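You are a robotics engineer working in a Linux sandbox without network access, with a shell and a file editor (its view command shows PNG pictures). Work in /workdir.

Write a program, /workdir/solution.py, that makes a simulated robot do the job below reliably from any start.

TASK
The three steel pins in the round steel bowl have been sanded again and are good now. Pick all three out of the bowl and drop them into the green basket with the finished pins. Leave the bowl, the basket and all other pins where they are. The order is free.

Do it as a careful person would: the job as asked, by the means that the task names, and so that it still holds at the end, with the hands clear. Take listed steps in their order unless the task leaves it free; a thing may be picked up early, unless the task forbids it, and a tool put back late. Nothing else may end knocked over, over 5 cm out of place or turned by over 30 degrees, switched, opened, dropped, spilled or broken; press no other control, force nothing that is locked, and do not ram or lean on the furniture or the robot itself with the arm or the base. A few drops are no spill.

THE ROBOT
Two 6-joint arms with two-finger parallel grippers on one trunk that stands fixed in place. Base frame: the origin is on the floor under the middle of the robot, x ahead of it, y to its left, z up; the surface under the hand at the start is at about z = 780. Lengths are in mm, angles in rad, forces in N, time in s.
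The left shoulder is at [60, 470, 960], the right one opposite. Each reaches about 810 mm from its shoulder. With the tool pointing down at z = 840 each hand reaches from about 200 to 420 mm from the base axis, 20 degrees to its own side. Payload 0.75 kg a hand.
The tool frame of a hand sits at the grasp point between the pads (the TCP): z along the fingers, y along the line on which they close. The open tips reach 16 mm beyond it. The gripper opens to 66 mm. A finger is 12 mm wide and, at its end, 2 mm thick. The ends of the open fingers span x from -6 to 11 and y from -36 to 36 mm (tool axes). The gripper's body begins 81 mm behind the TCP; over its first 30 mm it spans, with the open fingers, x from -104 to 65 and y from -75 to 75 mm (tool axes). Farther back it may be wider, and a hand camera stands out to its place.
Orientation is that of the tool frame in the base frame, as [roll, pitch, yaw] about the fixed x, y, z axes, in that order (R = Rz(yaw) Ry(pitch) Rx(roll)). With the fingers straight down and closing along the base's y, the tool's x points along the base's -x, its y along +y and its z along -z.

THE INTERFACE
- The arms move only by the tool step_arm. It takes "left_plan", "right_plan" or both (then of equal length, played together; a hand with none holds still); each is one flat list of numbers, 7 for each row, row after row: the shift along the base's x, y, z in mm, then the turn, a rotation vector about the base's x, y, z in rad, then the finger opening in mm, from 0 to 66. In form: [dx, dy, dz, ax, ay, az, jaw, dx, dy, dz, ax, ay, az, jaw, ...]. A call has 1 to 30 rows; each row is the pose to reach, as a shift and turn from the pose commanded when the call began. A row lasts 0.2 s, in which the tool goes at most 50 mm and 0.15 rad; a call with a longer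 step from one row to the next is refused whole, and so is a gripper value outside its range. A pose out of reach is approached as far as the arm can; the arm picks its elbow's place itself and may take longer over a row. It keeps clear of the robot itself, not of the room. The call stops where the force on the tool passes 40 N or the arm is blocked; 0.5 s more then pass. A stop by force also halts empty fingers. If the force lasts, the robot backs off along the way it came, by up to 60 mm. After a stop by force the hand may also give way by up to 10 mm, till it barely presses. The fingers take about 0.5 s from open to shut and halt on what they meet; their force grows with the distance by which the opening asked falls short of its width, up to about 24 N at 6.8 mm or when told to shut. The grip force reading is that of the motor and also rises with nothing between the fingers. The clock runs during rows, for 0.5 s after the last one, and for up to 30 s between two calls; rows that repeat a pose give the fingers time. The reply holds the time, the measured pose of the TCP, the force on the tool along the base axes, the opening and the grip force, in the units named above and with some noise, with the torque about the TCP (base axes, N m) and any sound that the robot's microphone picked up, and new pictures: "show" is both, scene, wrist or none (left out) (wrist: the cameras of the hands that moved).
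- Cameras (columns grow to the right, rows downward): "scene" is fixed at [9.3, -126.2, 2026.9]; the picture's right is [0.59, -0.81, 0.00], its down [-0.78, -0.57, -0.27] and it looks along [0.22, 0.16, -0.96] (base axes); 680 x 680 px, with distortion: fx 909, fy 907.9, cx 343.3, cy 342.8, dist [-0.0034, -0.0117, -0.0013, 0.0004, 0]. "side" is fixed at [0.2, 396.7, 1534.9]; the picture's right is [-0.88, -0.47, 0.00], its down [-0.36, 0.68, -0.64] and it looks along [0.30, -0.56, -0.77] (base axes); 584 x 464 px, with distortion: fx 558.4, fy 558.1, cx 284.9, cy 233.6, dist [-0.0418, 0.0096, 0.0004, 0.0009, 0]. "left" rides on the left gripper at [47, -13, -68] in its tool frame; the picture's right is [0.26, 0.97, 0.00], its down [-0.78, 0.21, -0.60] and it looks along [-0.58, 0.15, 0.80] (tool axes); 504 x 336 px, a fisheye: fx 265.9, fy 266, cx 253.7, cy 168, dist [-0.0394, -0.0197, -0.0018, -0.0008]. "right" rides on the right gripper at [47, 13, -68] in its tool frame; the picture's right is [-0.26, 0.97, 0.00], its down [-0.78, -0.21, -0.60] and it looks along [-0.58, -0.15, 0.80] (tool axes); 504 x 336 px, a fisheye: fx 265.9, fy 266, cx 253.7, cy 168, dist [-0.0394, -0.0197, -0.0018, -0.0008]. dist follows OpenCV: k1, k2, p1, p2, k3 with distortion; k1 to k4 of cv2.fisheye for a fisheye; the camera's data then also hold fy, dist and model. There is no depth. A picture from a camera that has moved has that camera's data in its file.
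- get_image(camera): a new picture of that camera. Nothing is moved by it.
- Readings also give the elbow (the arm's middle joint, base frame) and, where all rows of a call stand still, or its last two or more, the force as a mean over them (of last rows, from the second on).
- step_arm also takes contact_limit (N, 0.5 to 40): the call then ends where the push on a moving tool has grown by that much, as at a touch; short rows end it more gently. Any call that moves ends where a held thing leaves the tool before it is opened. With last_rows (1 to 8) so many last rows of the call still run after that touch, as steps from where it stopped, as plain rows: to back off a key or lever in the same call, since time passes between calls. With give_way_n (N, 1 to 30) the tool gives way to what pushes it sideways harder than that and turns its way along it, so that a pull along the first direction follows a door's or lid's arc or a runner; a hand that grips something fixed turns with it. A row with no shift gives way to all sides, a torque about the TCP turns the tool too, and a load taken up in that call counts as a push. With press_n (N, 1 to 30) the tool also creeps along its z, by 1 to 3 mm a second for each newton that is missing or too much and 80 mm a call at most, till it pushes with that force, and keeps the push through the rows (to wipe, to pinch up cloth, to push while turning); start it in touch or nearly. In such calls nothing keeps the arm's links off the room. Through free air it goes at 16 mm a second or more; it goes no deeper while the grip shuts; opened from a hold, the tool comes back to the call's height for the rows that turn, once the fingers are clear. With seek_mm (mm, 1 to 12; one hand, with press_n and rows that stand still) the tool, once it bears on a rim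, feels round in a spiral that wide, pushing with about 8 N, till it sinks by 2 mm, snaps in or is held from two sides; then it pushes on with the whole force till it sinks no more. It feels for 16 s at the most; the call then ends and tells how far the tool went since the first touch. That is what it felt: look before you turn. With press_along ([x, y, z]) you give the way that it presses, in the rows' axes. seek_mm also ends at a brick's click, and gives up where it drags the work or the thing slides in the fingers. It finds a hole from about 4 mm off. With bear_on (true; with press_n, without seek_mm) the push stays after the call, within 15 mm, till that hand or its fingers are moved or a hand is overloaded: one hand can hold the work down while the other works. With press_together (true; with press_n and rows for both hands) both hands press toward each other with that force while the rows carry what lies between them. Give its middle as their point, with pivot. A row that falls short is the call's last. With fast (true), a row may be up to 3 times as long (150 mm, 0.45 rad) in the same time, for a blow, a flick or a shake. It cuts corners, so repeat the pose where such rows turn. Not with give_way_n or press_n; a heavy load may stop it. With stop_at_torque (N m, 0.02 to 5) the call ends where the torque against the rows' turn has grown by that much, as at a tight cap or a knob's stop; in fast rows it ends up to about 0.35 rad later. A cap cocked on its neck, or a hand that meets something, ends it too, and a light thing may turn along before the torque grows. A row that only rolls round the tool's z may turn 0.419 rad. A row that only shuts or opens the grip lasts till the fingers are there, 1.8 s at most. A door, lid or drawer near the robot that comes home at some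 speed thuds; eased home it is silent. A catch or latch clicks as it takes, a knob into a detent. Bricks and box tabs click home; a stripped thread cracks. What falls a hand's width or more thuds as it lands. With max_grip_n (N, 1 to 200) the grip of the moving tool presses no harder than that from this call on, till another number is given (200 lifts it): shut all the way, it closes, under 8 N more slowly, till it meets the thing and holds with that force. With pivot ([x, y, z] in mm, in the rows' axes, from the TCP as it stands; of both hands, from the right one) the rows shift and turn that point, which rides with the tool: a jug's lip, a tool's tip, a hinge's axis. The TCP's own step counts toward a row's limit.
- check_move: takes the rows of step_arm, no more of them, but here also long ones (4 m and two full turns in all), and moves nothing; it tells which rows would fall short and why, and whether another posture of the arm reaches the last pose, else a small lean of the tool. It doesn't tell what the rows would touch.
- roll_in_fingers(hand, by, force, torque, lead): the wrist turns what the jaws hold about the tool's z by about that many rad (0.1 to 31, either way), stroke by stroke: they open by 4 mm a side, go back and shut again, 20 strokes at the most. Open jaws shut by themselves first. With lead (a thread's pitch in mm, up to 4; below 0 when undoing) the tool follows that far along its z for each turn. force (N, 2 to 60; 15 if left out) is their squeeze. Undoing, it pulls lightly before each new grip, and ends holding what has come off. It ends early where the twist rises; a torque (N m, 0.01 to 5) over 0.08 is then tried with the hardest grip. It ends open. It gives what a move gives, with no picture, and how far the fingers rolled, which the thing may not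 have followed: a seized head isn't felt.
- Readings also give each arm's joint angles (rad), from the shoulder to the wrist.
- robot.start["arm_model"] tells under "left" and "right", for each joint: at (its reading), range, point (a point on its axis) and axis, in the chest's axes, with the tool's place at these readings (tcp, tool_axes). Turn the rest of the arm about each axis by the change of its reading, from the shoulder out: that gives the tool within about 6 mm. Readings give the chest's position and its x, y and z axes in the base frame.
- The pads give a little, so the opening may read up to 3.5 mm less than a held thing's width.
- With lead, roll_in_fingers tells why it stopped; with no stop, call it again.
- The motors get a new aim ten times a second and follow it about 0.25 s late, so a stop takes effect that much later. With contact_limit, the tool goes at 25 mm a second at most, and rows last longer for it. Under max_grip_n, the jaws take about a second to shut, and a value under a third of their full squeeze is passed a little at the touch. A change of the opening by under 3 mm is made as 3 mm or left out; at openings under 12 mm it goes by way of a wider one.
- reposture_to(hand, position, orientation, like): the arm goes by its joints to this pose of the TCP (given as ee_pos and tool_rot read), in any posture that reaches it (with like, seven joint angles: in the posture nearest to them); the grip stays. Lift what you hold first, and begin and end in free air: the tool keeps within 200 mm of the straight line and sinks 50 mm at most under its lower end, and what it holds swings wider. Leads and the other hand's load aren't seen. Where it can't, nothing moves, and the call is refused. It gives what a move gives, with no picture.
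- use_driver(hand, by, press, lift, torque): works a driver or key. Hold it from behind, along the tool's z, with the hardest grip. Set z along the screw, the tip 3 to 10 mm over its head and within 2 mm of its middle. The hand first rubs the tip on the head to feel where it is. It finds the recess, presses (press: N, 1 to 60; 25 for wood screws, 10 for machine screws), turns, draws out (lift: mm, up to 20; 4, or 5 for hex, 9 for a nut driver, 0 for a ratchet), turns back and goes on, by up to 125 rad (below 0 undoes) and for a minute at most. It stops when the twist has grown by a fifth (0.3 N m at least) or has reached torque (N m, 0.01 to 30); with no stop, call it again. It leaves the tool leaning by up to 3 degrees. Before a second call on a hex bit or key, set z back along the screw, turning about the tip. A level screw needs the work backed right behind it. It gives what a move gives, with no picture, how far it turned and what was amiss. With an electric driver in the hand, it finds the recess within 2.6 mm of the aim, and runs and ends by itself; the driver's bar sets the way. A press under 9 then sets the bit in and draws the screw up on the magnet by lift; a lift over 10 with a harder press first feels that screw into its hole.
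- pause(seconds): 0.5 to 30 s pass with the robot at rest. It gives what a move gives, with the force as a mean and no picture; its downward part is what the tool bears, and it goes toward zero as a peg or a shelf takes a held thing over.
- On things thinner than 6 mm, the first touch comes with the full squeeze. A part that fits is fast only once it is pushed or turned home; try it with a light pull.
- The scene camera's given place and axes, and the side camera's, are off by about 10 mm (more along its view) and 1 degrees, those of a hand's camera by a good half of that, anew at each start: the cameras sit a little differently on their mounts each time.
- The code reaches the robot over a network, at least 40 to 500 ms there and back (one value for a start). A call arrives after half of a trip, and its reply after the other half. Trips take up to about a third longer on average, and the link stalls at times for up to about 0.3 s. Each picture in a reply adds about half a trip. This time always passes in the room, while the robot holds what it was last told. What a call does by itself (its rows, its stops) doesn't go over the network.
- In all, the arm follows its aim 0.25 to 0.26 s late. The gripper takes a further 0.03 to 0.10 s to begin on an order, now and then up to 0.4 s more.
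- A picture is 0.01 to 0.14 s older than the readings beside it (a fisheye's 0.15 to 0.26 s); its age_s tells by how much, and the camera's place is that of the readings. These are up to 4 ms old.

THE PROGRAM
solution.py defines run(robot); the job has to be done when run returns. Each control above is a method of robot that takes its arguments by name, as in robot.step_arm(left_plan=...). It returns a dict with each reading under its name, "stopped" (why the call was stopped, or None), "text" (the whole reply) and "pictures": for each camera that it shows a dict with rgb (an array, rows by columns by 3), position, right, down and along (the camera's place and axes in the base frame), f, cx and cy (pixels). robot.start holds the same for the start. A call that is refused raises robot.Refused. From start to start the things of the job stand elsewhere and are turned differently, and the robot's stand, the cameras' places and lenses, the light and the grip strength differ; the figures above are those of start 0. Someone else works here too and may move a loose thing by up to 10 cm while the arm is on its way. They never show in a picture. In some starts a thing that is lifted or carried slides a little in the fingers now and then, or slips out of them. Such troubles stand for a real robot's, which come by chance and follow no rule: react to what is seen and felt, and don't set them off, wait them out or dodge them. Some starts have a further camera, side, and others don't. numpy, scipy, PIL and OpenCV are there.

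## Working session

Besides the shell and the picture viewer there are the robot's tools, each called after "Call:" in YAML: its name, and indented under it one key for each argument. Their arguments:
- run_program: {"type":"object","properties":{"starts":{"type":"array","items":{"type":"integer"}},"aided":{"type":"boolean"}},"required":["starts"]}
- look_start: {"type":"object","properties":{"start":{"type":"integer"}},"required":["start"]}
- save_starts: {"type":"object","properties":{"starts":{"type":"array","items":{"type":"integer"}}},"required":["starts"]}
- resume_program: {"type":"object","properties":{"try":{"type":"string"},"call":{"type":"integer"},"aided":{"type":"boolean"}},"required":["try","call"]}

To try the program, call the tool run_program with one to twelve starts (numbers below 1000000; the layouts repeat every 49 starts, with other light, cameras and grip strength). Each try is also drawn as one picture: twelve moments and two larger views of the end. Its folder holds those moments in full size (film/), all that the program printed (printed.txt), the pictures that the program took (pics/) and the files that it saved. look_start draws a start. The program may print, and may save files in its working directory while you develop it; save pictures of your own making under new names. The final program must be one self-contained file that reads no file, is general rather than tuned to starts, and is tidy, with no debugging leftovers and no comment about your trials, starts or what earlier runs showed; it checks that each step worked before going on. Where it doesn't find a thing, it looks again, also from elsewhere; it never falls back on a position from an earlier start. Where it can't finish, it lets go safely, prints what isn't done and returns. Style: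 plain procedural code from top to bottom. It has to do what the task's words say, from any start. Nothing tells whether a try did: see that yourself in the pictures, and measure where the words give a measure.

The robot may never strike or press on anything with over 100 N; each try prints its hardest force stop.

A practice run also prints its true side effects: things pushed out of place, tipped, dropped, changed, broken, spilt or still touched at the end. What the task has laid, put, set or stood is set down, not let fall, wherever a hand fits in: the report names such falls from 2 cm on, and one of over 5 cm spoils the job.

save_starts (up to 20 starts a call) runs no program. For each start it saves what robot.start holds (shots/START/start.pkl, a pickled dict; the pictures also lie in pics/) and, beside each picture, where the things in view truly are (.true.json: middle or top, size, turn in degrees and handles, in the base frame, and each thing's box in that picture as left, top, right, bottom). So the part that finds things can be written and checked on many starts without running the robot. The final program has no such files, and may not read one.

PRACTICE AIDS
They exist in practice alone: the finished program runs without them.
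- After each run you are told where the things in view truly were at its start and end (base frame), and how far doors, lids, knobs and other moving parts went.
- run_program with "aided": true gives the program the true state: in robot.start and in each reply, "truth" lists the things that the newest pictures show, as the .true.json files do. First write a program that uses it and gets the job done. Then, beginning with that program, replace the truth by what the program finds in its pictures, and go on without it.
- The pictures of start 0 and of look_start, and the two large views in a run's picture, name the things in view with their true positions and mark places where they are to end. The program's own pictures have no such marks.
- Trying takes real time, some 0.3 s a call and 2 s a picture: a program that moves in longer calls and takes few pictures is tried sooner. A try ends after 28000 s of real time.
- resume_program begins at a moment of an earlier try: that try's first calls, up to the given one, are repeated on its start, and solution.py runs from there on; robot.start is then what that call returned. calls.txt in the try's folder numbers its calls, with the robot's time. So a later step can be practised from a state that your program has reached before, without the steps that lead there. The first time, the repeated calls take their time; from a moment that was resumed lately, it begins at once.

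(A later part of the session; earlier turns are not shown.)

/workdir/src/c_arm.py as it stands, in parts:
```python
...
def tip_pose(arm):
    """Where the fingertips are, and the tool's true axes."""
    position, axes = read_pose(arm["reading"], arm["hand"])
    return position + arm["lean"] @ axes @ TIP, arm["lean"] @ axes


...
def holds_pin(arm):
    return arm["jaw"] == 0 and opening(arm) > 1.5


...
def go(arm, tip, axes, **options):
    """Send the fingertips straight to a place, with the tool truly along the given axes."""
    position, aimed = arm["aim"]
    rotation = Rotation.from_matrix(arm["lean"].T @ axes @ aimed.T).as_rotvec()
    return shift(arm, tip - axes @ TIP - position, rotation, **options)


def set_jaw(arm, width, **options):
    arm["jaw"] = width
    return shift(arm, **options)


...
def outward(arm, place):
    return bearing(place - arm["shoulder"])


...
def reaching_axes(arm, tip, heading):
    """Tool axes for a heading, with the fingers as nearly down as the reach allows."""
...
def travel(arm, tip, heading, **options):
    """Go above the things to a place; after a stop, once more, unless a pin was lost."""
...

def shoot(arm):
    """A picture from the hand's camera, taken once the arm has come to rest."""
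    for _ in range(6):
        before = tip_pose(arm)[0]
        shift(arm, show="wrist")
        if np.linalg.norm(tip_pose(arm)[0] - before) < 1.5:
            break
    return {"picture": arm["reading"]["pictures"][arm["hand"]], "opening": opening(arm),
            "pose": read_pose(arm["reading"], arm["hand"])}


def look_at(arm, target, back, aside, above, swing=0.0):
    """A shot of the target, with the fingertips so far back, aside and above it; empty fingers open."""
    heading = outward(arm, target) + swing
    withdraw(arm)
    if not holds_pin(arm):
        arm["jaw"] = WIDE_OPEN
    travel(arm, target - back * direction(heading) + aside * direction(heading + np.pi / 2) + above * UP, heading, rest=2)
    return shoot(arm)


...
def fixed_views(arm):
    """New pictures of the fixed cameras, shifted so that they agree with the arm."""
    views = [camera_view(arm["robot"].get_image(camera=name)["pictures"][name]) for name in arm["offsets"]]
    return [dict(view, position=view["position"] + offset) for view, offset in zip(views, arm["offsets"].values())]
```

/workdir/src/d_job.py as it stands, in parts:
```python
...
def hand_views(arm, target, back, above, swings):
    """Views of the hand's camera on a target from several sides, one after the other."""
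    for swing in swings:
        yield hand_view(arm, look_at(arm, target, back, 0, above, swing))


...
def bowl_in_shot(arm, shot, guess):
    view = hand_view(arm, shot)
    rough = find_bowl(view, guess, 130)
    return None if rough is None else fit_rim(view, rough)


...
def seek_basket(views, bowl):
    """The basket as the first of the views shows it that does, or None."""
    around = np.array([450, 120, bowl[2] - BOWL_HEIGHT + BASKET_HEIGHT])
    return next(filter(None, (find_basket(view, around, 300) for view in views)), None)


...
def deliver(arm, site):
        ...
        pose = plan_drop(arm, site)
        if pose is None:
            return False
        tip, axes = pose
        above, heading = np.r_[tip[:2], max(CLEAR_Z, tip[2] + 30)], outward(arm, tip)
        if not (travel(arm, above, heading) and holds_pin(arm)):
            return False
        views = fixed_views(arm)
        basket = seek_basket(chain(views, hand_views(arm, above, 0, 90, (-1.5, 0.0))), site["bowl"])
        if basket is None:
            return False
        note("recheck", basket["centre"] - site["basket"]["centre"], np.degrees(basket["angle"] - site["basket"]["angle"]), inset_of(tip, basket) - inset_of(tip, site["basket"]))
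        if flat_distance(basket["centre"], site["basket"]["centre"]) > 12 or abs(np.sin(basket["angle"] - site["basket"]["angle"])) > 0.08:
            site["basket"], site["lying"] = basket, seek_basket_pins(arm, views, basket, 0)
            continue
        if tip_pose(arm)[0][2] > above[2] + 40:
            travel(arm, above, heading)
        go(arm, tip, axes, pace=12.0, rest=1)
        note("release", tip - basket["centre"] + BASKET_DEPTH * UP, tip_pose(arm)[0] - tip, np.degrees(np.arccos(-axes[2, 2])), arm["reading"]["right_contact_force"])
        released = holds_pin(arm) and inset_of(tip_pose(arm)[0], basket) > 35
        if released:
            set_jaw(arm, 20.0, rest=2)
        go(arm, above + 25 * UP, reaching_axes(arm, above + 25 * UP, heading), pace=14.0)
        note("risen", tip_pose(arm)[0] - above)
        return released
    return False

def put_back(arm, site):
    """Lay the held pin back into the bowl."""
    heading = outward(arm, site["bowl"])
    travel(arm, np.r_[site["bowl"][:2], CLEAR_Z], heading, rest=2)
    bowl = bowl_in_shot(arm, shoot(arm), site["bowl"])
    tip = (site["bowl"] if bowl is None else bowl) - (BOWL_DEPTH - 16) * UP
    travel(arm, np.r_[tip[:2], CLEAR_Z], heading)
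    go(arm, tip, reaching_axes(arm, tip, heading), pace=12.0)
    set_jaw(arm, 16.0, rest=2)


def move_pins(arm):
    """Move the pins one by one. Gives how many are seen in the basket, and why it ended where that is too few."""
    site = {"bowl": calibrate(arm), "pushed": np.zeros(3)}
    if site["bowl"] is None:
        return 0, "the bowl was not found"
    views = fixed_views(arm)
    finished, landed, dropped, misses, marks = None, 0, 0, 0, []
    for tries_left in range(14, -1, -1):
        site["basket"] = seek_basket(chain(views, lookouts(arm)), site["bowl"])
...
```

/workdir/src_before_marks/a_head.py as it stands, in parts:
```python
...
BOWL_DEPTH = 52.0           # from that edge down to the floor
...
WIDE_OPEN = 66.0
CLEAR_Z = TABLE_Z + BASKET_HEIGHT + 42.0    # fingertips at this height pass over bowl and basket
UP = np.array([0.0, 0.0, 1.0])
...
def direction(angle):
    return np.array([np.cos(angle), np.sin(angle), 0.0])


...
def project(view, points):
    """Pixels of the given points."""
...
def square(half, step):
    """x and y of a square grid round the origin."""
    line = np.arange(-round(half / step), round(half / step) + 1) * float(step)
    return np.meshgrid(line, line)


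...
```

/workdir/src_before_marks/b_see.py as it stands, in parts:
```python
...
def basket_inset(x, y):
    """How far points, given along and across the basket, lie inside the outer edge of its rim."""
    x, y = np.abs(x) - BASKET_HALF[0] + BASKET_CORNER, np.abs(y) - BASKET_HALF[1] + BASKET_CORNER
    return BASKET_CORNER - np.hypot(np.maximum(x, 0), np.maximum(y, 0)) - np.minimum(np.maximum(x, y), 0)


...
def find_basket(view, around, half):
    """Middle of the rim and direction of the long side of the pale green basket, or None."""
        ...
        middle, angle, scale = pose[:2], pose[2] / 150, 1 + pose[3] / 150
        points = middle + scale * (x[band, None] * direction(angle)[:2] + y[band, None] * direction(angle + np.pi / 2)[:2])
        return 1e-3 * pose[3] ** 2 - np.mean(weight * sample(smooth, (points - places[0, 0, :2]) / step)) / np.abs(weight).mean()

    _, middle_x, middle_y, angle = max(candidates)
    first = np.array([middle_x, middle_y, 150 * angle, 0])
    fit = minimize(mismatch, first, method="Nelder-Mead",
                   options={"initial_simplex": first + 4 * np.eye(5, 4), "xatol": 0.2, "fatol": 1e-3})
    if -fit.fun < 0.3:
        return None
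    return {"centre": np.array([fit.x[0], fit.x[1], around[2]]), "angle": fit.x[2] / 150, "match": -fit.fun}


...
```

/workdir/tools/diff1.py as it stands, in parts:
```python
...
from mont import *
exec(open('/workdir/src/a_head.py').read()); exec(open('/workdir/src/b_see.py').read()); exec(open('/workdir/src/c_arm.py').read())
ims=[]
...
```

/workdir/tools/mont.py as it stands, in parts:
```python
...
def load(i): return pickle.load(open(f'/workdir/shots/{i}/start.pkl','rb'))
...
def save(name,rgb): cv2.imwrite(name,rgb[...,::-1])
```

```bash
cd /workdir && for s in 163 160; do echo == $s; awk '/SLIP/{f=1} f' runs/017_start$s/notes.txt | grep -vE 'find_basket|find_bowl|fit_rim|pins_in_basket|steer|find_pins|down|release|risen|recheck' | sed 's/centre://g; s/angle://g; s/match://g' | cut -c1-170 | head -60; done; grep -h SLIP runs/017_start1[45]*/notes.txt
```

```text
== 163
#42 t71 SLIP mat [359.9 75.0 826.3] 118.00 1.06
#45 t75   . new_pins ({[341.7 161.9 785.3] 1.62 0.46})
#45 t75   . new_pins ({[412.7 64.9 785.3] 2.30 0.85}, {[361.7 76.0 785.3] 0.99 0.69}, {[387.7 201.9 785.3] 1.52 0.61}, {[387.7 165.9 785.3] 1.62 0.46}, {[361.6 87.9 785.3
#45 t75 count 4 0 0 1 [0.2 0.1 0.0]
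#50 t89 refind [-0.5 -0.4 0.0] 1.75 0.83 32.00
#55 t96 floor 0.12 (2.20, 2.20, 7.60)
#56 t97 eased 0.02 (6.10, 6.00, 1.60)
#56 t97   . lower_onto True
#57 t98 shut 5.30 -0.28 14.50 10.20 0.00
#57 t98   . pick True
#67 t114 count 4 1 1 0 [-0.2 0.3 0.0]
#72 t128 refind [-0.3 0.5 0.0] -1.64 0.88 32.00
#80 t138 floor 0.01 (-3.10, -3.90, 6.10)
#81 t139 eased 0.13 (-4.80, -6.50, 0.30)
#81 t139   . lower_onto True
#82 t141 shut 5.30 0.13 18.00 21.47 0.00
#82 t141   . pick True
#92 t158 count 4 2 2 0 [-3.7 0.7 0.0]
#103 t191   !! step_arm None (right hand out of reach, approached as far as the arm can: row 14 (row 14: joint 6 at its end (1 is at the shoulder); short by 5.0 mm and 0.
#104 t192   !! step_arm None (right hand out of reach, approached as far as the arm can: row 2 (row 2: joint 6 at its end (1 is at the shoulder); short by 5.0 mm and 0.10
#115 t228   . seek_lost_pins ({[358.3 79.9 785.4] 1.08 0.93 bar:arr})
#118 t237 refind [1.0 -1.0 0.0] -5.64 0.77 32.00
#124 t245   . lower_onto False
#124 t245   . pick False
#128 t252   . new_pins ()
#128 t252   . new_pins ()
#128 t252 count 4 2 2 1 [-3.7 0.8 0.0]
#139 t286   !! step_arm None (right hand out of reach, approached as far as the arm can: row 14 (row 14: joint 6 at its end (1 is at the shoulder); short by 6.0 mm and 0.
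#140 t287   !! step_arm None (right hand out of reach, approached as far as the arm can: row 2 (row 2: joint 6 at its end (1 is at the shoulder); short by 5.0 mm and 0.08
#151 t323   . seek_lost_pins ({[358.3 80.4 785.2] 1.11 0.93 bar:arr})
#154 t332 refind [0.5 -0.5 0.0] -6.00 0.79 32.00
#162 t342 floor 2.54 (-10.10, -21.90, 11.30)
#163 t343 eased 2.54 (-4.10, -9.60, 3.30)
#163 t343   . lower_onto True
#164 t345 shut 0.00 4.22 18.00 7.82 36.62
#164 t345   . pick False
#168 t352   . new_pins ()
#168 t352   . new_pins ({[365.6 83.8 785.2] 1.18 0.45})
#168 t352 count 4 2 2 2 [-3.8 0.2 0.0]
#178 t381   . seek_lost_pins ({[357.6 78.6 785.4] 1.13 0.94 bar:arr})
#181 t389 refind [0.5 -1.0 0.0] -4.91 0.79 32.00
#188 t398 floor 2.47 (-0.40, 2.30, 5.30)
#189 t400 eased 2.39 (-1.80, -4.20, 1.70)
#189 t400   . lower_onto True
#190 t401 shut 5.00 1.65 18.00 5.86 36.62
#190 t401   . pick True
#200 t418 count 4 3 3 0 [-3.4 -0.0 0.0]
== 160
#41 t55 SLIP bar [303.7 -37.4 820.5] None 1.25
#44 t58   . new_pins ({[303.7 -34.8 783.5] 1.27 0.69}, {[296.7 -33.7 783.5] 1.33 0.55})
#44 t58   . new_pins ({[282.7 -20.8 783.5] 1.31 0.73}, {[290.7 -21.7 783.5] 1.32 0.35})
#44 t58 count 4 0 0 1 [-0.2 0.2 0.0]
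#49 t70 refind [-0.0 -0.5 0.0] -0.04 0.93 32.00
#53 t74 floor 0.34 (0.90, 1.30, 8.40)
#54 t75 eased 0.35 (4.30, 5.30, -0.90)
#54 t75   . lower_onto True
#55 t77 shut 5.10 0.37 14.50 21.50 0.00
#55 t77   . pick True
#65 t90 count 4 1 1 0 [0.0 0.4 0.0]
#70 t101 refind [0.0 0.2 0.0] 0.38 0.88 32.00
#74 t105 floor 0.61 (1.60, 2.90, 7.20)
#75 t106 eased 0.62 (3.20, 4.80, -0.90)
#75 t106   . lower_onto True
#76 t107 shut 5.10 0.37 18.00 10.72 0.00
#76 t107   . pick True
#86 t121 count 4 2 2 0 [-0.2 0.2 0.0]
#96 t145   . seek_lost_pins ({[304.2 -35.7 816.4] 1.29 0.84 bar:()})
#99 t152 refind [2.0 3.0 0.0] -3.69 0.78 32.00
#104 t157 floor 2.15 (-2.30, -7.90, 21.20)
#105 t158 eased 2.25 (-3.40, -6.80, 8.70)
#105 t158   . lower_onto True
#106 t160 shut 5.10 2.35 18.00 6.98 15.00
#106 t160   . pick True
#116 t172 count 4 3 3 0 [-0.9 0.4 0.0]
#41 t66 SLIP bar [303.2 5.6 819.0] 12.00 1.12
#43 t65 SLIP bar [310.2 9.1 826.7] 20.00 0.48
```

```bash
cd /workdir && cat src/[a-d]_*.py tools/hook_move.py tools/devwrap.py > solution.py
```

```text
(no output)
```

Call:
run_program:
  starts: [106,107,102,100]
  aided: true

```text
start 106: the program ran to its end; ended at 473 s after 218 calls; force stops 0; side effects: none; picture: runs/018_start106/film.png
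truly, at the start (base frame, mm): rejected pin middle [296.0, -102.0, 788.0], turned -82.0 degrees; green basket middle [393.0, 179.0, 817.0], turned 92.0 degrees; rejected pin middle [310.0, -107.0, 788.0], turned 95.0 degrees; rejected pin middle [324.0, -105.0, 788.0], turned -96.0 degrees; rough pin middle [415.0, -245.0, 800.0], turned -138.0 degrees; rough pin middle [393.0, -268.0, 796.0], turned -170.0 degrees; rough pin middle [422.0, -258.0, 797.0], turned -93.0 degrees; rough pin middle [428.0, -249.0, 798.0], turned 120.0 degrees; rough pin middle [389.0, -259.0, 795.0], turned -165.0 degrees; rough pin middle [409.0, -258.0, 793.0], turned -72.0 degrees; rough pin middle [450.0, -233.0, 799.0], turned -2.0 degrees; rough pin middle [403.0, -234.0, 793.0], turned 30.0 degrees; rough pin middle [412.0, -241.0, 792.0], turned 56.0 degrees; rough pin middle [439.0, -227.0, 796.0], turned 30.0 degrees; rough pin middle [393.0, -263.0, 789.0], turned 113.0 degrees; rough pin middle [464.0, -253.0, 799.0], turned 166.0 degrees
truly, at the end (base frame, mm): rejected pin middle [275.0, -102.0, 788.0], turned -87.0 degrees; green basket middle [393.0, 179.0, 817.0], turned 92.0 degrees; rejected pin middle [305.0, -96.0, 788.0], turned 53.0 degrees; rejected pin middle [330.0, -128.0, 788.0], turned -146.0 degrees; on-off key middle [289.0, 469.0, 817.0], slid to -0.0 (shut 0.0, open 2.0); tare key middle [282.0, 505.0, 817.0], slid to -0.0 (shut 0.0, open 2.0); sanding sponge middle [305.0, -372.0, 793.0]; parts scale middle [342.0, 537.0, 802.0], turned -80.0 degrees; rough pin middle [390.0, -381.0, 784.0], turned 125.0 degrees; rough pin middle [371.0, -343.0, 784.0], turned 83.0 degrees; rough pin middle [388.0, -365.0, 784.0], turned -47.0 degrees; rough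 pin middle [393.0, -353.0, 784.0], turned 128.0 degrees; rough pin middle [429.0, -435.0, 784.0], turned 35.0 degrees; rough pin middle [418.0, -379.0, 784.0], turned 59.0 degrees; rough pin middle [415.0, -368.0, 784.0], turned 47.0 degrees; rough pin middle [412.0, -344.0, 784.0], turned 80.0 degrees
truly, parts that move: on-off key slides from 0 (shut) to 2 (open) mm: -0 at the start, -0 to -0 on the way, -0 at the end; tare key slides from 0 (shut) to 2 (open) mm: -0 at the start, -0 to -0 on the way, -0 at the end
Not done: 0 of 3 pins are seen in the basket; a pin could not be grasped and carried.

start 107: the program ran to its end; ended at 530 s after 264 calls; force stops 0; side effects: basket was pushed out of place; picture: runs/018_start107/film.png
truly, at the start (base frame, mm): rejected pin middle [346.0, -102.0, 788.0], turned -82.0 degrees; green basket middle [527.0, 161.0, 817.0], turned 91.0 degrees; rejected pin middle [360.0, -107.0, 788.0], turned 95.0 degrees; rejected pin middle [374.0, -105.0, 788.0], turned -96.0 degrees; rough pin middle [407.0, -257.0, 788.0], turned -153.0 degrees; rough pin middle [402.0, -241.0, 784.0], turned 62.0 degrees; rough pin middle [439.0, -259.0, 795.0], turned -165.0 degrees; rough pin middle [443.0, -268.0, 796.0], turned -170.0 degrees; steel bowl middle [360.0, -105.0, 809.0], turned -90.0 degrees; rough pin middle [410.0, -269.0, 784.0], turned -146.0 degrees; rough pin middle [465.0, -245.0, 800.0], turned -138.0 degrees; rough pin middle [453.0, -234.0, 793.0], turned 30.0 degrees; rough pin middle [426.0, -254.0, 784.0], turned -32.0 degrees; rough pin middle [431.0, -270.0, 787.0], turned 20.0 degrees; rough pin middle [416.0, -175.0, 784.0], turned -156.0 degrees; rough pin middle [438.0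, -236.0, 784.0], turned -9.0 degrees
truly, at the end (base frame, mm): rejected pin middle [434.0, 27.0, 784.0], turned -169.0 degrees; green basket middle [524.0, 248.0, 817.0], turned 88.0 degrees; rejected pin middle [407.0, 209.0, 787.0], turned 63.0 degrees; rejected pin middle [425.0, 215.0, 787.0], turned -117.0 degrees; on-off key middle [339.0, 469.0, 817.0], slid to -0.0 (shut 0.0, open 2.0); tare key middle [332.0, 505.0, 817.0], slid to -0.0 (shut 0.0, open 2.0); sanding sponge middle [355.0, -372.0, 793.0]; parts scale middle [392.0, 537.0, 802.0], turned -80.0 degrees; rough pin middle [421.0, -343.0, 784.0], turned 83.0 degrees; rough pin middle [440.0, -381.0, 784.0], turned 125.0 degrees; rough pin middle [438.0, -365.0, 784.0], turned -47.0 degrees; rough pin middle [443.0, -353.0, 784.0], turned 128.0 degrees; rough pin middle [468.0, -379.0, 784.0], turned 59.0 degrees; rough pin middle [465.0, -368.0, 784.0], turned 47.0 degrees; rough pin middle [479.0, -435.0, 784.0], turned 35.0 degrees; rough pin middle [448.0, -329.0, 784.0], turned -161.0 degrees
truly, parts that move: on-off key slides from 0 (shut) to 2 (open) mm: -0 at the start, -0 to -0 on the way, -0 at the end; tare key slides from 0 (shut) to 2 (open) mm: -0 at the start, -0 to -0 on the way, -0 at the end
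Not done: 1 of 3 pins are seen in the basket; the bowl is empty and no lost pin is in sight.

start 102: the program ran to its end; ended at 141 s after 88 calls; force stops 0; side effects: basket was pushed out of place; picture: runs/018_start102/film.png
truly, at the start (base frame, mm): rejected pin middle [296.0, -152.0, 788.0], turned -82.0 degrees; green basket middle [420.0, 71.0, 817.0], turned -94.0 degrees; rejected pin middle [310.0, -157.0, 788.0], turned 95.0 degrees; rejected pin middle [324.0, -155.0, 788.0], turned -96.0 degrees; finished pin middle [403.0, 25.0, 787.0], turned 10.0 degrees; rough pin middle [389.0, -309.0, 795.0], turned -165.0 degrees; steel bowl middle [310.0, -155.0, 809.0], turned -90.0 degrees; rough pin middle [357.0, -307.0, 788.0], turned -153.0 degrees; rough pin middle [415.0, -296.0, 800.0], turned -138.0 degrees; rough pin middle [392.0, -318.0, 796.0], turned -170.0 degrees; rough pin middle [352.0, -291.0, 784.0], turned 62.0 degrees; rough pin middle [403.0, -284.0, 793.0], turned 30.0 degrees; finished pin middle [412.0, 96.0, 787.0], turned -14.0 degrees; finished pin middle [425.0, 48.0, 787.0], turned -147.0 degrees; rough pin middle [366.0, -225.0, 784.0], turned -156.0 degrees; rough pin middle [409.0, -308.0, 793.0], turned -72.0 degrees
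truly, at the end (base frame, mm): rejected pin middle [342.0, 68.0, 787.0], turned -120.0 degrees; green basket middle [456.0, 120.0, 817.0], turned -93.0 degrees; rejected pin middle [400.0, 65.0, 787.0], turned 56.0 degrees; rejected pin middle [370.0, 68.0, 787.0], turned -122.0 degrees; tare key middle [282.0, 455.0, 817.0], slid to -0.0 (shut 0.0, open 2.0); on-off key middle [289.0, 419.0, 817.0], slid to -0.0 (shut 0.0, open 2.0); sanding sponge middle [305.0, -422.0, 793.0]; parts scale middle [342.0, 487.0, 802.0], turned -80.0 degrees; rough pin middle [371.0, -393.0, 784.0], turned 83.0 degrees; rough pin middle [388.0, -415.0, 784.0], turned -47.0 degrees; rough pin middle [390.0, -431.0, 784.0], turned 125.0 degrees; rough pin middle [393.0, -403.0, 784.0], turned 128.0 degrees; rough pin middle [398.0, -379.0, 784.0], turned -161.0 degrees; rough pin middle [389.0, -360.0, 784.0], turned -79.0 degrees; rough pin middle [415.0, -418.0, 784.0], turned 47.0 degrees; rough pin middle [377.0, -339.0, 784.0], turned 9.0 degrees
truly, parts that move: tare key slides from 0 (shut) to 2 (open) mm: -0 at the start, -0 to -0 on the way, -0 at the end; on-off key slides from 0 (shut) to 2 (open) mm: -0 at the start, -0 to -0 on the way, -0 at the end
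Done: all three pins are in the basket.

start 100: the program ran to its end; ended at 313 s after 163 calls; force stops 0; side effects: steel bowl was pushed out of place; steel bowl was to be left alone; picture: runs/018_start100/film.png
truly, at the start (base frame, mm): rejected pin middle [346.0, -52.0, 788.0], turned -82.0 degrees; green basket middle [552.0, 164.0, 817.0], turned -90.0 degrees; rejected pin middle [360.0, -57.0, 788.0], turned 95.0 degrees; rejected pin middle [374.0, -55.0, 788.0], turned -96.0 degrees; steel bowl middle [360.0, -55.0, 809.0], turned -90.0 degrees; finished pin middle [538.0, 117.0, 787.0], turned 13.0 degrees; rough pin middle [416.0, -125.0, 784.0], turned -156.0 degrees; finished pin middle [543.0, 188.0, 787.0], turned -10.0 degrees; rough pin middle [402.0, -191.0, 784.0], turned 62.0 degrees; rough pin middle [407.0, -207.0, 788.0], turned -153.0 degrees; finished pin middle [558.0, 142.0, 787.0], turned -144.0 degrees; rough pin middle [410.0, -219.0, 784.0], turned -146.0 degrees; rough pin middle [439.0, -209.0, 795.0], turned -165.0 degrees; rough pin middle [453.0, -184.0, 793.0], turned 30.0 degrees; rough pin middle [426.0, -204.0, 784.0], turned -32.0 degrees; rough pin middle [438.0, -186.0, 784.0], turned -9.0 degrees
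truly, at the end (base frame, mm): rejected pin middle [463.0, 121.0, 787.0], turned -127.0 degrees; green basket middle [552.0, 164.0, 817.0], turned -90.0 degrees; rejected pin middle [447.0, 116.0, 787.0], turned 55.0 degrees; rejected pin middle [431.0, 112.0, 787.0], turned -125.0 degrees; on-off key middle [339.0, 519.0, 817.0], slid to -0.0 (shut 0.0, open 2.0); tare key middle [332.0, 555.0, 817.0], slid to -0.0 (shut 0.0, open 2.0); sanding sponge middle [355.0, -322.0, 793.0]; parts scale middle [392.0, 587.0, 802.0], turned -80.0 degrees; rough pin middle [440.0, -331.0, 784.0], turned 125.0 degrees; pink rag middle [408.0, -590.0, 783.0], its own corners [[355.0, -546.0, 781.0], [353.0, -551.0, 783.0], [354.0, -553.0, 784.0], [356.0, -548.0, 787.0]], 27% lying open; rough pin middle [438.0, -315.0, 784.0], turned -47.0 degrees; rough pin middle [421.0, -293.0, 784.0], turned 83.0 degrees; rough pin middle [479.0, -385.0, 784.0], turned 35.0 degrees; rough pin middle [443.0, -303.0, 784.0], turned 128.0 degrees; rough pin middle [468.0, -330.0, 784.0], turned 59.0 degrees; rough pin middle [465.0, -318.0, 784.0], turned 47.0 degrees
truly, parts that move: on-off key slides from 0 (shut) to 2 (open) mm: -0 at the start, -0 to -0 on the way, -0 at the end; tare key slides from 0 (shut) to 2 (open) mm: -0 at the start, -0 to -0 on the way, -0 at the end
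Done: all three pins are in the basket.
```

```bash
cd /workdir && for s in 106 107; do echo == $s; grep -E 'find_basket|recheck|count|MOVED|deliver|release|put_back|pins_in_basket' runs/018_start$s/notes.txt | grep -v 'find_basket None' | sed 's/centre://g; s/angle://g; s/match://g' | cut -c1-150 | head -32; done
cat > tools/blind.py <<'EOF'
import pickle,numpy as np
from PIL import Image
exec(''.join(open(f'/workdir/src/{n}').read() for n in ('a_head.py','b_see.py')))
rows=[]
for s in (106,107):
    L=pickle.load(open(f'/workdir/runs/018_start{s}/log.pkl','rb'))
    c=[l for l in L if l[0]=='fn' and l[1]=='find_basket' and 'fingers' in l[2][0]][:4]
    row=[]
    for l in c:
        im=l[2][0]['rgb'].copy()
        if l[3]:
            x,y=square(190,2.); m=np.abs(basket_inset(x,y))<1
            p=l[3]['centre']+x[m,None]*direction(l[3]['angle'])+y[m,None]*direction(l[3]['angle']+np.pi/2)
            for u,v in project(l[2][0],p): cv2.circle(im,(int(u),int(v)),1,(255,0,255),-1)
        row.append(cv2.resize(im,None,fx=.75,fy=.75))
    rows.append(np.hstack(row))
Image.fromarray(np.vstack(rows)).save('/workdir/view/blind.png')
EOF
python3 tools/blind.py
```

```text
== 106
#44 t79   . find_basket {[391.0 184.9 854.7] 0.06 0.41}
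#44 t79   . pins_in_basket ()
#46 t85   . pins_in_basket ({[415.0 160.9 789.7] 3.06 0.81}, {[383.0 149.9 789.7] 1.78 0.73}, {[391.0 206.9 789.7] 0.68 0.65})
#46 t85 count 3 0 0 0 [0.0 0.0 0.0]
#67 t128   . deliver False
#72 t139   . put_back None
#77 t151   . find_basket {[391.3 184.5 854.4] 0.06 0.40}
#77 t151   . pins_in_basket ()
#79 t157   . pins_in_basket ({[383.3 150.4 789.4] 1.75 0.84}, {[416.3 161.5 789.4] 3.04 0.76}, {[392.3 208.5 789.4] 0.64 0.64})
#79 t157 count 3 0 0 1 [-0.3 0.3 0.0]
#98 t198   . deliver False
#103 t209   . put_back None
#108 t220   . find_basket {[392.1 184.8 854.2] 0.06 0.40}
#108 t220   . pins_in_basket ()
#110 t226   . pins_in_basket ({[414.1 161.8 789.2] 3.04 0.59}, {[389.1 205.8 789.2] 0.72 0.47}, {[384.1 148.8 789.2] 1.74 0.42})
#110 t226 count 3 0 0 2 [-0.6 0.4 0.0]
#127 t263   . find_basket {[390.6 184.7 854.7] 0.06 0.41}
#127 t263   . pins_in_basket ()
#129 t269   . pins_in_basket ({[413.6 161.7 789.7] 3.04 0.65}, {[389.6 205.7 789.7] 0.64 0.36})
#131 t276   . pins_in_basket ({[382.6 153.7 789.7] 1.74 0.77}, {[392.6 211.7 789.7] 0.68 0.76}, {[416.6 239.7 789.7] 0.32 0.71}, {[407.6 164.7 789.7] 
#131 t276 count 3 1 0 3 [-0.5 0.3 0.0]
#150 t315   . deliver False
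#155 t326   . put_back None
#160 t337   . find_basket {[390.8 184.2 854.6] 0.06 0.40}
#160 t337   . pins_in_basket ()
#162 t343   . pins_in_basket ({[413.8 162.2 789.6] 3.04 0.57})
#164 t350   . pins_in_basket ({[417.8 240.2 789.6] 0.35 0.82}, {[382.8 152.2 789.6] 1.73 0.82}, {[392.8 211.2 789.6] 0.67 0.77}, {[402.8 165.2 789.6] 
#164 t350 count 3 1 0 4 [-1.1 -0.1 0.0]
#183 t390   . deliver False
#188 t401   . put_back None
#193 t412   . find_basket {[391.0 184.0 854.6] 0.06 0.40}
#193 t412   . pins_in_basket ()
== 107
#44 t65   . find_basket {[536.8 169.4 855.7] 0.07 0.50}
#44 t65   . pins_in_basket ()
#46 t71   . pins_in_basket ({[510.8 125.4 790.7] 1.73 0.91}, {[540.8 136.4 790.7] 3.02 0.86}, {[521.8 183.4 790.7] 0.69 0.85}, {[544.9 209.4 790.7] 0.
#46 t71 count 4 0 0 0 [0.0 0.0 0.0]
#65 t110 MOVED basket [0.0 95.0 0.0]
#71 t124   . deliver False
#76 t133   . put_back None
#81 t143   . find_basket {[529.6 256.7 855.8] 0.02 0.41}
#81 t143   . pins_in_basket ()
#83 t150   . pins_in_basket ({[533.5 216.7 790.8] 2.92 0.88}, {[542.5 285.7 790.8] 0.17 0.84}, {[517.7 269.7 790.8] 0.61 0.73})
#85 t156   . pins_in_basket ({[535.4 215.7 790.8] 2.93 0.87}, {[507.6 212.7 790.8] 1.70 0.83}, {[546.5 285.7 790.8] 0.18 0.84}, {[517.6 268.7 790.8] 0
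#85 t156 count 4 0 0 1 [1.2 0.2 0.0]
#102 t186   . find_basket {[520.1 248.9 855.6] 0.02 0.34}
#102 t186 recheck [-9.5 -7.8 -0.2] -0.16 7.28
#102 t186   . pins_in_basket ()
#106 t196   . find_basket {[520.0 249.0 855.6] 0.00 0.35}
#106 t196 recheck [-0.1 0.1 0.0] -0.90 -1.89
#108 t202 release [-113.9 -57.2 84.0] [0.3 -2.4 -0.4] 54.00 (1.60, -0.80, 5.30)
#110 t205   . deliver True
#114 t215   . find_basket {[528.1 256.9 855.6] 0.02 0.40}
#114 t215   . pins_in_basket ()
#116 t221   . pins_in_basket ({[410.1 203.9 790.6] 1.12 0.90}, {[535.1 215.9 790.6] 2.92 0.83}, {[540.3 284.9 790.6] 0.14 0.82}, {[518.1 269.9 790.6] 
#118 t228   . pins_in_basket ({[534.1 215.9 790.6] 2.93 0.86}, {[508.1 211.9 790.6] 1.71 0.82}, {[541.1 284.9 790.6] 0.21 0.80}, {[519.2 269.9 790.6] 
#118 t228 count 4 0 1 0 [0.9 0.2 0.0]
#134 t256   . find_basket {[522.0 248.1 855.8] 0.01 0.30}
#134 t256 recheck [-6.1 -8.8 0.2] -0.83 7.32
#136 t262 release [-92.8 -48.2 86.8] [-0.8 -4.2 -5.9] 62.00 (-7.60, -19.70, 5.60)
#138 t265   . deliver True
#142 t275   . find_basket {[529.2 256.1 855.8] 0.02 0.39}
#142 t275   . pins_in_basket ()
#144 t281   . pins_in_basket ({[429.2 211.1 790.8] 1.10 0.92}, {[410.2 204.1 790.8] 1.12 0.88}, {[535.2 216.1 790.8] 2.92 0.86}, {[541.5 285.1 790.8] 
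#146 t288   . pins_in_basket ({[535.4 215.1 790.8] 2.93 0.87}, {[507.2 212.2 790.8] 1.71 0.82}, {[546.3 285.1 790.8] 0.18 0.82}, {[517.1 268.1 790.8] 
```

View /workdir/view/blind.png

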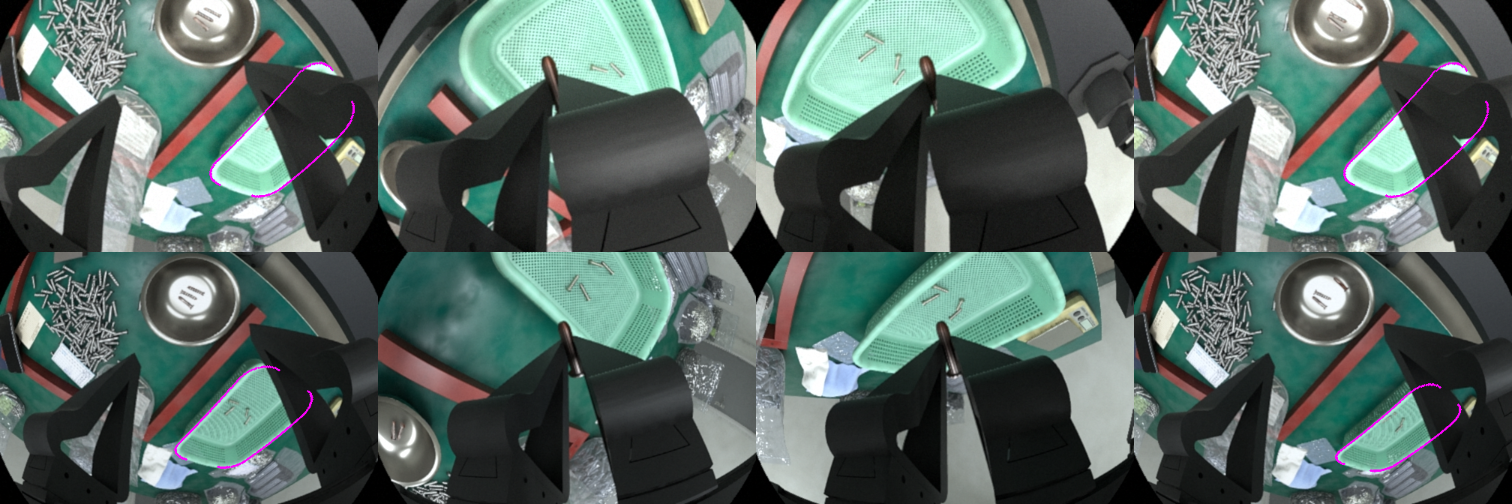

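```bash
cd /workdir && awk '/^#146/{f=1} f' runs/018_start107/notes.txt | grep -vE 'find_basket None|find_bowl|fit_rim|steer|pins_in_basket|down' | sed 's/centre://g; s/angle://g; s/match://g' | cut -c1-230 | head -24
cat > tools/blind2.py <<'EOF'
import pickle,numpy as np
src=''.join(open(f'/workdir/src/{n}').read() for n in ('a_head.py','b_see.py'))
src=src.replace("    if -fit.fun < 0.3:\n        return None\n","")
exec(src)
np.set_printoptions(precision=0,suppress=True)
for s in (106,107):
    L=pickle.load(open(f'/workdir/runs/018_start{s}/log.pkl','rb'))
    c=[l for l in L if l[0]=='fn' and l[1]=='find_basket' and 'fingers' in l[2][0]][:9]
    for l in c:
        b=find_basket(*l[2]); print(s,b and (b['centre'],round(np.degrees(b['angle'])),round(b['match'],2)))
EOF
python3 tools/blind2.py; head -20 tools/bask2.py
```

```text
#146 t288 count 4 1 2 0 [0.9 0.4 0.0]
#148 t293   . find_pins ({[328.0 -92.0 791.2] 1.39 0.83})
#151 t298   . find_pins ({[330.5 -92.0 791.2] 1.42 0.81})
#151 t298 refind [2.5 0.0 0.0] 1.47 0.81 32.00
#157 t305   . lower_onto False
#157 t305   . pick False
#160 t312   . new_pins ()
#162 t317   . find_basket {[529.6 256.4 855.7] 0.02 0.40}
#166 t330 count 4 1 2 1 [1.3 0.4 0.0]
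#168 t335   . find_pins ({[335.1 -90.9 791.3] 1.17 0.83})
#171 t340   . find_pins ({[337.1 -88.4 791.3] 1.15 0.78})
#171 t340 refind [2.0 2.5 0.0] -1.21 0.78 32.00
#177 t347 floor 3.60 (-1.30, -1.50, 10.70)
#178 t348 eased 4.43 (-5.20, -5.50, 5.30)
#178 t348   . lower_onto True
#179 t349 shut 0.00 6.07 14.50 2.82 21.00
#179 t349   . pick False
#182 t355   . new_pins ()
#184 t360   . find_basket {[529.5 256.4 855.8] 0.02 0.41}
#186 t367 count 4 2 2 2 [3.9 2.7 0.0]
#188 t373   . find_pins ({[336.9 -88.5 791.4] 1.14 0.83})
#191 t379   . find_pins ({[338.9 -85.5 791.4] 1.18 0.82})
#191 t379 refind [2.0 3.0 0.0] 2.30 0.82 32.00
#197 t385 floor 3.41 (4.10, -1.30, 15.30)
106 (array([391., 185., 855.]), 3, np.float64(0.41))
106 (array([422., 190., 854.]), 5, np.float64(0.17))
106 (array([397., 182., 854.]), 1, np.float64(0.29))
106 (array([391., 184., 854.]), 3, np.float64(0.4))
106 (array([422., 190., 854.]), 5, np.float64(0.17))
106 (array([397., 182., 854.]), 1, np.float64(0.29))
106 (array([392., 185., 854.]), 4, np.float64(0.4))
106 (array([391., 185., 855.]), 3, np.float64(0.41))
106 (array([421., 191., 855.]), 5, np.float64(0.17))
107 (array([537., 169., 856.]), 4, np.float64(0.5))
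107 (array([526., 252., 856.]), 2, np.float64(0.24))
107 (array([749., 128., 856.]), -2, np.float64(0.27))
107 (array([530., 257., 856.]), 1, np.float64(0.41))
107 (array([520., 249., 856.]), 1, np.float64(0.34))
107 (array([520., 249., 856.]), 0, np.float64(0.35))
107 (array([528., 257., 856.]), 1, np.float64(0.4))
107 (array([522., 248., 856.]), 0, np.float64(0.3))
107 (array([529., 256., 856.]), 1, np.float64(0.39))
import pickle,sys,numpy as np
from multiprocessing import Pool
exec(''.join(open(f'/workdir/src/{n}').read() for n in ('a_head.py','b_see.py')))
cv2.setNumThreads(1)
D=pickle.load(open('/workdir/tools/bask.pkl','rb'))
def one(i):
    s,name,k,v,tb,ta=D[i]; b=find_basket(v,np.array([450,120,852.]),300)
    if b is None: return (i,s,name,k,999,0,0)
    return (i,s,name,k,round(float(np.hypot(*(b['centre'][:2]-tb))),1),round(float((np.degrees(b['angle'])-ta+90)%180-90),1),round(float(b['match']),2))
with Pool(8) as p: R=p.map(one,range(len(D)))
for name in ('scene','side'):
    r=[x for x in R if x[2]==name]
    print(name,len(r),'err',np.percentile([x[4] for x in r],[50,90,100]),'ang',np.percentile([abs(x[5]) for x in r],[50,90,100]),'match',np.percentile([x[6] for x in r],[0,10,50]))
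    print(' low',sorted(r,key=lambda x:x[6])[:8]); print(' far',sorted(r,key=lambda x:-x[4])[:6])
```

```bash
cd /workdir && awk '/^#146/{f=1} f' runs/018_start107/notes.txt | grep -vE 'find_basket|find_bowl|fit_rim|pins_in_basket' | sed 's/centre://g; s/angle://g; s/match://g' | cut -c1-200 | sed -n '2,14p;38,90p'
```

```text
#148 t293   . find_pins ({[328.0 -92.0 791.2] 1.39 0.83})
#151 t298   . find_pins ({[330.5 -92.0 791.2] 1.42 0.81})
#151 t298 refind [2.5 0.0 0.0] 1.47 0.81 32.00
#151 t298 steer 4.78 -4.92 36.53
#152 t300 steer 3.88 -1.68 23.75
#153 t301 steer 0.30 -0.46 13.95
#154 t302 steer 0.84 1.19 10.65
#155 t303 steer 0.58 0.90 10.45
#155 t303 down 0.58 0.90 10.45
#156 t304 down -3.44 1.17 9.13
#157 t305 down -3.37 4.03 7.87
#157 t305   . lower_onto False
#157 t305   . pick False
#192 t380 steer 3.80 -0.73 23.74
#193 t381 steer -1.39 0.29 13.99
#194 t382 steer -1.60 0.47 11.50
#194 t382 down -1.60 0.47 11.50
#195 t383 down -1.50 -1.39 7.30
#196 t384 down -1.23 -0.07 3.52
#197 t385 floor 3.41 (4.10, -1.30, 15.30)
#198 t386 eased 3.53 (0.90, -0.80, 9.00)
#198 t386   . lower_onto True
#199 t388 shut 5.10 3.35 16.50 2.80 21.00
#199 t388   . pick True
#206 t405   . deliver False
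#211 t416   . put_back None
#214 t421   . new_pins ()
#218 t432 count 4 2 2 3 [3.7 3.5 0.0]
#220 t439   . find_pins ({[379.9 -130.5 791.1] 0.37 0.87})
#223 t444   . find_pins ({[374.4 -130.5 791.1] 0.28 0.85})
#223 t444 refind [-5.5 -0.0 0.0] -4.75 0.85 32.00
#223 t444 steer 0.83 2.77 36.61
#224 t446 steer 0.14 -0.31 25.53
#225 t447 steer -0.12 1.67 15.86
#226 t448 steer -0.24 -0.02 10.76
#226 t448 down -0.24 -0.02 10.76
#227 t449 down -0.17 0.11 2.42
#228 t450 down -0.02 0.05 -1.14
#228 t450 floor -1.14 (-0.40, -0.50, 4.80)
#229 t451 eased -1.08 (-0.90, -1.80, 1.00)
#229 t451   . lower_onto True
#230 t452 shut 0.00 -0.87 14.50 -0.65 21.00
#230 t452   . pick False
#233 t458   . new_pins ()
#237 t469 count 4 2 2 4 [4.2 4.5 0.0]
#239 t476   . find_pins ({[379.6 -130.8 791.1] 0.34 0.86})
#242 t481   . find_pins ({[375.1 -130.8 791.1] 0.30 0.83})
#242 t481 refind [-4.5 -0.0 0.0] -2.69 0.83 32.00
#242 t481 steer 2.33 2.89 37.21
#243 t483 steer -0.35 -0.34 25.92
#244 t484 steer 0.10 0.18 15.11
#245 t485 steer 0.63 0.55 11.61
#245 t485 down 0.63 0.55 11.61
#246 t486 down 0.91 0.48 2.33
#247 t487 down -0.25 0.26 -3.52
#247 t487 floor -3.52 (-0.30, -0.50, 4.50)
#248 t488 eased -3.50 (2.60, 3.80, -1.20)
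#248 t488   . lower_onto True
#249 t490 shut 4.90 -3.48 14.50 -1.19 21.00
#249 t490   . pick True
#251 t495   !! step_arm stopped in row 10 (right hand): the held thing left the tool; the commanded pose is now the measured one (heard: thud, stopped in row 10 (right hand): the held thing left the t
#251 t495   . deliver False
#253 t499   . new_pins ()
#259 t517 count 4 1 2 5 [3.8 4.6 0.0]
#261 t522   . find_pins ()
#263 t527   . find_pins ()
```

```bash
cd /workdir && python3 - <<'EOF'
p='src/d_job.py'; s=open(p).read()
s=s.replace('''        basket = seek_basket(chain(views, hand_views(arm, above, 0, 90, (-1.5, 0.0))), site["bowl"])
        if basket is None:
            return False
''','''        basket = seek_basket(views, site["bowl"])
        if basket is None:      # the arm hides it: look again with the hand out of the way
            over_bowl(arm, site["bowl"])
            views = fixed_views(arm)
            basket = seek_basket(views, site["bowl"]) or site["basket"]
            if not travel(arm, above, heading):
                return False
''')
s=s.replace('''        if tip_pose(arm)[0][2] > above[2] + 40:
            travel(arm, above, heading)
''','')
old=s[s.index("def put_back("):s.index("def move_pins(")]
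s=s.replace(old,'''def put_back(arm, site):
    """Lay the held pin back into the bowl."""
    over_bowl(arm, site["bowl"])
    seen = bowl_in_shot(arm, shoot(arm), site["bowl"])
    bowl = site["bowl"] if seen is None else seen
    over_bowl(arm, bowl)
    tip = bowl - (BOWL_DEPTH - 10) * UP
    go(arm, tip, reaching_axes(arm, tip, outward(arm, bowl)), pace=12.0, rest=1)
    set_jaw(arm, 16.0, rest=2)


''')
open(p,'w').write(s)
p='src/c_arm.py'; s=open(p).read()
s=s.replace('''    """A shot of the target, with the fingertips so far back, aside and above it; empty fingers open."""''','''    """A shot of the target, with the open fingertips so far back, aside and above it."""''')
s=s.replace('''    if not holds_pin(arm):
        arm["jaw"] = WIDE_OPEN
''','''    arm["jaw"] = WIDE_OPEN
''')
s=s.replace('''def shoot(arm):''','''def over_bowl(arm, bowl):
    return travel(arm, np.r_[bowl[:2], CLEAR_Z], outward(arm, bowl))


def shoot(arm):''')
open(p,'w').write(s)
EOF
sed -n '/^def deliver/,/^def move_pins/p' src/d_job.py
python3 - <<'EOF'
import pickle
L=pickle.load(open('/workdir/runs/018_start107/log.pkl','rb'))
c=[l for l in L if l[0]=='call']
for l in c[247:252]:
    o=l[3]; print(l[1],o.get('t'),o.get('right_ee_pos'),o.get('right_opening'),o.get('right_grip_force'),o.get('right_contact_force'),o.get('stopped'))
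print(c[250][3]['text'][:900])
EOF
```

```text
def deliver(arm, site):
    """Carry the held pin over the basket and drop it in. True where it was let go there."""
    for _ in range(3):
        pose = plan_drop(arm, site)
        if pose is None:
            return False
        tip, axes = pose
        above, heading = np.r_[tip[:2], max(CLEAR_Z, tip[2] + 30)], outward(arm, tip)
        if not (travel(arm, above, heading) and holds_pin(arm)):
            return False
        views = fixed_views(arm)
        basket = seek_basket(views, site["bowl"])
        if basket is None:      # the arm hides it: look again with the hand out of the way
            over_bowl(arm, site["bowl"])
            views = fixed_views(arm)
            basket = seek_basket(views, site["bowl"]) or site["basket"]
            if not travel(arm, above, heading):
                return False
        note("recheck", basket["centre"] - site["basket"]["centre"], np.degrees(basket["angle"] - site["basket"]["angle"]), inset_of(tip, basket) - inset_of(tip, site["basket"]))
        if flat_distance(basket["centre"], site["basket"]["centre"]) > 12 or abs(np.sin(basket["angle"] - site["basket"]["angle"])) > 0.08:
            site["basket"], site["lying"] = basket, seek_basket_pins(arm, views, basket, 0)
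            continue
        go(arm, tip, axes, pace=12.0, rest=1)
        note("release", tip - basket["centre"] + BASKET_DEPTH * UP, tip_pose(arm)[0] - tip, np.degrees(np.arccos(-axes[2, 2])), arm["reading"]["right_contact_force"])
        released = holds_pin(arm) and inset_of(tip_pose(arm)[0], basket) > 35
        if released:
            set_jaw(arm, 20.0, rest=2)
        go(arm, above + 25 * UP, reaching_axes(arm, above + 25 * UP, heading), pace=14.0)
        note("risen", tip_pose(arm)[0] - above)
        return released
    return False


def put_back(arm, site):
    """Lay the held pin back into the bowl."""
    over_bowl(arm, site["bowl"])
    seen = bowl_in_shot(arm, shoot(arm), site["bowl"])
    bowl = site["bowl"] if seen is None else seen
    over_bowl(arm, bowl)
    tip = bowl - (BOWL_DEPTH - 10) * UP
    go(arm, tip, reaching_axes(arm, tip, outward(arm, bowl)), pace=12.0, rest=1)
    set_jaw(arm, 16.0, rest=2)


def move_pins(arm):
step_arm 488.1 [376.2, -124.0, 801.6] 15.0 0.1 [2.6, 3.8, -1.2] None
step_arm 489.6 [376.5, -124.5, 801.6] 4.9 33.5 [1.8, 1.8, 0.3] None
step_arm 492.1 [356.7, -86.5, 889.5] 4.9 33.0 [0.9, -0.6, -8.3] None
step_arm 495.2 [401.4, 64.9, 900.9] 0.0 25.6 [-3.6, -7.9, -2.6] stopped in row 10 (right hand): the held thing left the tool; the commanded pose is now the measured one
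step_arm 499.1 [277.9, -435.9, 1072.3] 0.0 26.7 [2.3, 0.8, -7.8] None
t: 495.2
left_ee_pos: [272.2, 440.1, 1072.0]
left_tool_rot: [-3.128, 0.0, 3.14]
left_contact_force: [0.3, -0.4, -0.5]
left_torque: [0.0, -0.02, 0.04]
left_opening: 66.0
left_grip_force: 0.1
left_joint angles: [0.127, -0.478, 0.0, 1.99, 0.014, 1.632, 0.126]
left_elbow: [-24.9, 481.2, 1254.2]
right_ee_pos: [401.4, 64.9, 900.9]
right_tool_rot: [3.133, 0.595, -2.545]
right_contact_force: [-3.6, -7.9, -2.6]
right_torque: [0.37, -0.13, 0.11]
right_opening: 0.0
right_grip_force: 25.6
right_joint angles: [1.082, 0.724, 0.0, 1.11, -0.363, 0.798, 0.67]
right_elbow: [173.9, -255.2, 1144.9]
right joints allow a turn about the tool's z of: [2.269, -3.665]
chest position: [-0.0, -0.1, 959.9]
chest axes: [[1.0, 0.0, 0.0], [0.0, 1.0, 0.0], [0.0, 0.0, 1.0]]
heard: thud
stopped in row 10 (right hand): the held thing left the tool; the commanded pose is now the measured one
```

```bash
cd /workdir && sed -i 's/tip = bowl - (BOWL_DEPTH - 10) \* UP/tip = bowl - (BOWL_DEPTH - 14) * UP/' src/d_job.py && cat src/[a-d]_*.py tools/hook_move.py tools/devwrap.py > solution.py
```

```text
(no output)
```

Call:
run_program:
  starts: [106]
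  aided: true

```text
start 106: the program ran to its end; ended at 265 s after 129 calls; force stops 0; side effects: none; picture: runs/019_start106/film.png
truly, at the start (base frame, mm): rejected pin middle [296.0, -102.0, 788.0], turned -82.0 degrees; green basket middle [393.0, 179.0, 817.0], turned 92.0 degrees; rejected pin middle [310.0, -107.0, 788.0], turned 95.0 degrees; rejected pin middle [324.0, -105.0, 788.0], turned -96.0 degrees; rough pin middle [415.0, -245.0, 800.0], turned -138.0 degrees; rough pin middle [393.0, -268.0, 796.0], turned -170.0 degrees; rough pin middle [422.0, -258.0, 797.0], turned -93.0 degrees; rough pin middle [428.0, -249.0, 798.0], turned 120.0 degrees; rough pin middle [389.0, -259.0, 795.0], turned -165.0 degrees; rough pin middle [409.0, -258.0, 793.0], turned -72.0 degrees; rough pin middle [450.0, -233.0, 799.0], turned -2.0 degrees; rough pin middle [403.0, -234.0, 793.0], turned 30.0 degrees; rough pin middle [412.0, -241.0, 792.0], turned 56.0 degrees; rough pin middle [439.0, -227.0, 796.0], turned 30.0 degrees; rough pin middle [393.0, -263.0, 789.0], turned 113.0 degrees; rough pin middle [464.0, -253.0, 799.0], turned 166.0 degrees
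truly, at the end (base frame, mm): rejected pin middle [281.0, 114.0, 787.0], turned -112.0 degrees; green basket middle [393.0, 179.0, 817.0], turned 92.0 degrees; rejected pin middle [308.0, 119.0, 787.0], turned 66.0 degrees; rejected pin middle [279.0, 141.0, 787.0], turned -111.0 degrees; on-off key middle [289.0, 469.0, 817.0], slid to -0.0 (shut 0.0, open 2.0); tare key middle [282.0, 505.0, 817.0], slid to -0.0 (shut 0.0, open 2.0); sanding sponge middle [305.0, -372.0, 793.0]; parts scale middle [342.0, 537.0, 802.0], turned -80.0 degrees; rough pin middle [390.0, -381.0, 784.0], turned 125.0 degrees; rough pin middle [371.0, -343.0, 784.0], turned 83.0 degrees; rough pin middle [388.0, -365.0, 784.0], turned -47.0 degrees; rough pin middle [393.0, -353.0, 784.0], turned 128.0 degrees; rough pin middle [429.0, -435.0, 784.0], turned 35.0 degrees; rough pin middle [418.0, -379.0, 784.0], turned 59.0 degrees; rough pin middle [415.0, -368.0, 784.0], turned 47.0 degrees; rough pin middle [412.0, -344.0, 784.0], turned 80.0 degrees
truly, parts that move: on-off key slides from 0 (shut) to 2 (open) mm: -0 at the start, -0 to -0 on the way, -0 at the end; tare key slides from 0 (shut) to 2 (open) mm: -0 at the start, -0 to -0 on the way, -0 at the end
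Done: all three pins are in the basket.
```

```bash
cd /workdir && cat src/[a-d]_*.py tools/devwrap.py > solution.py
```

```text
(no output)
```

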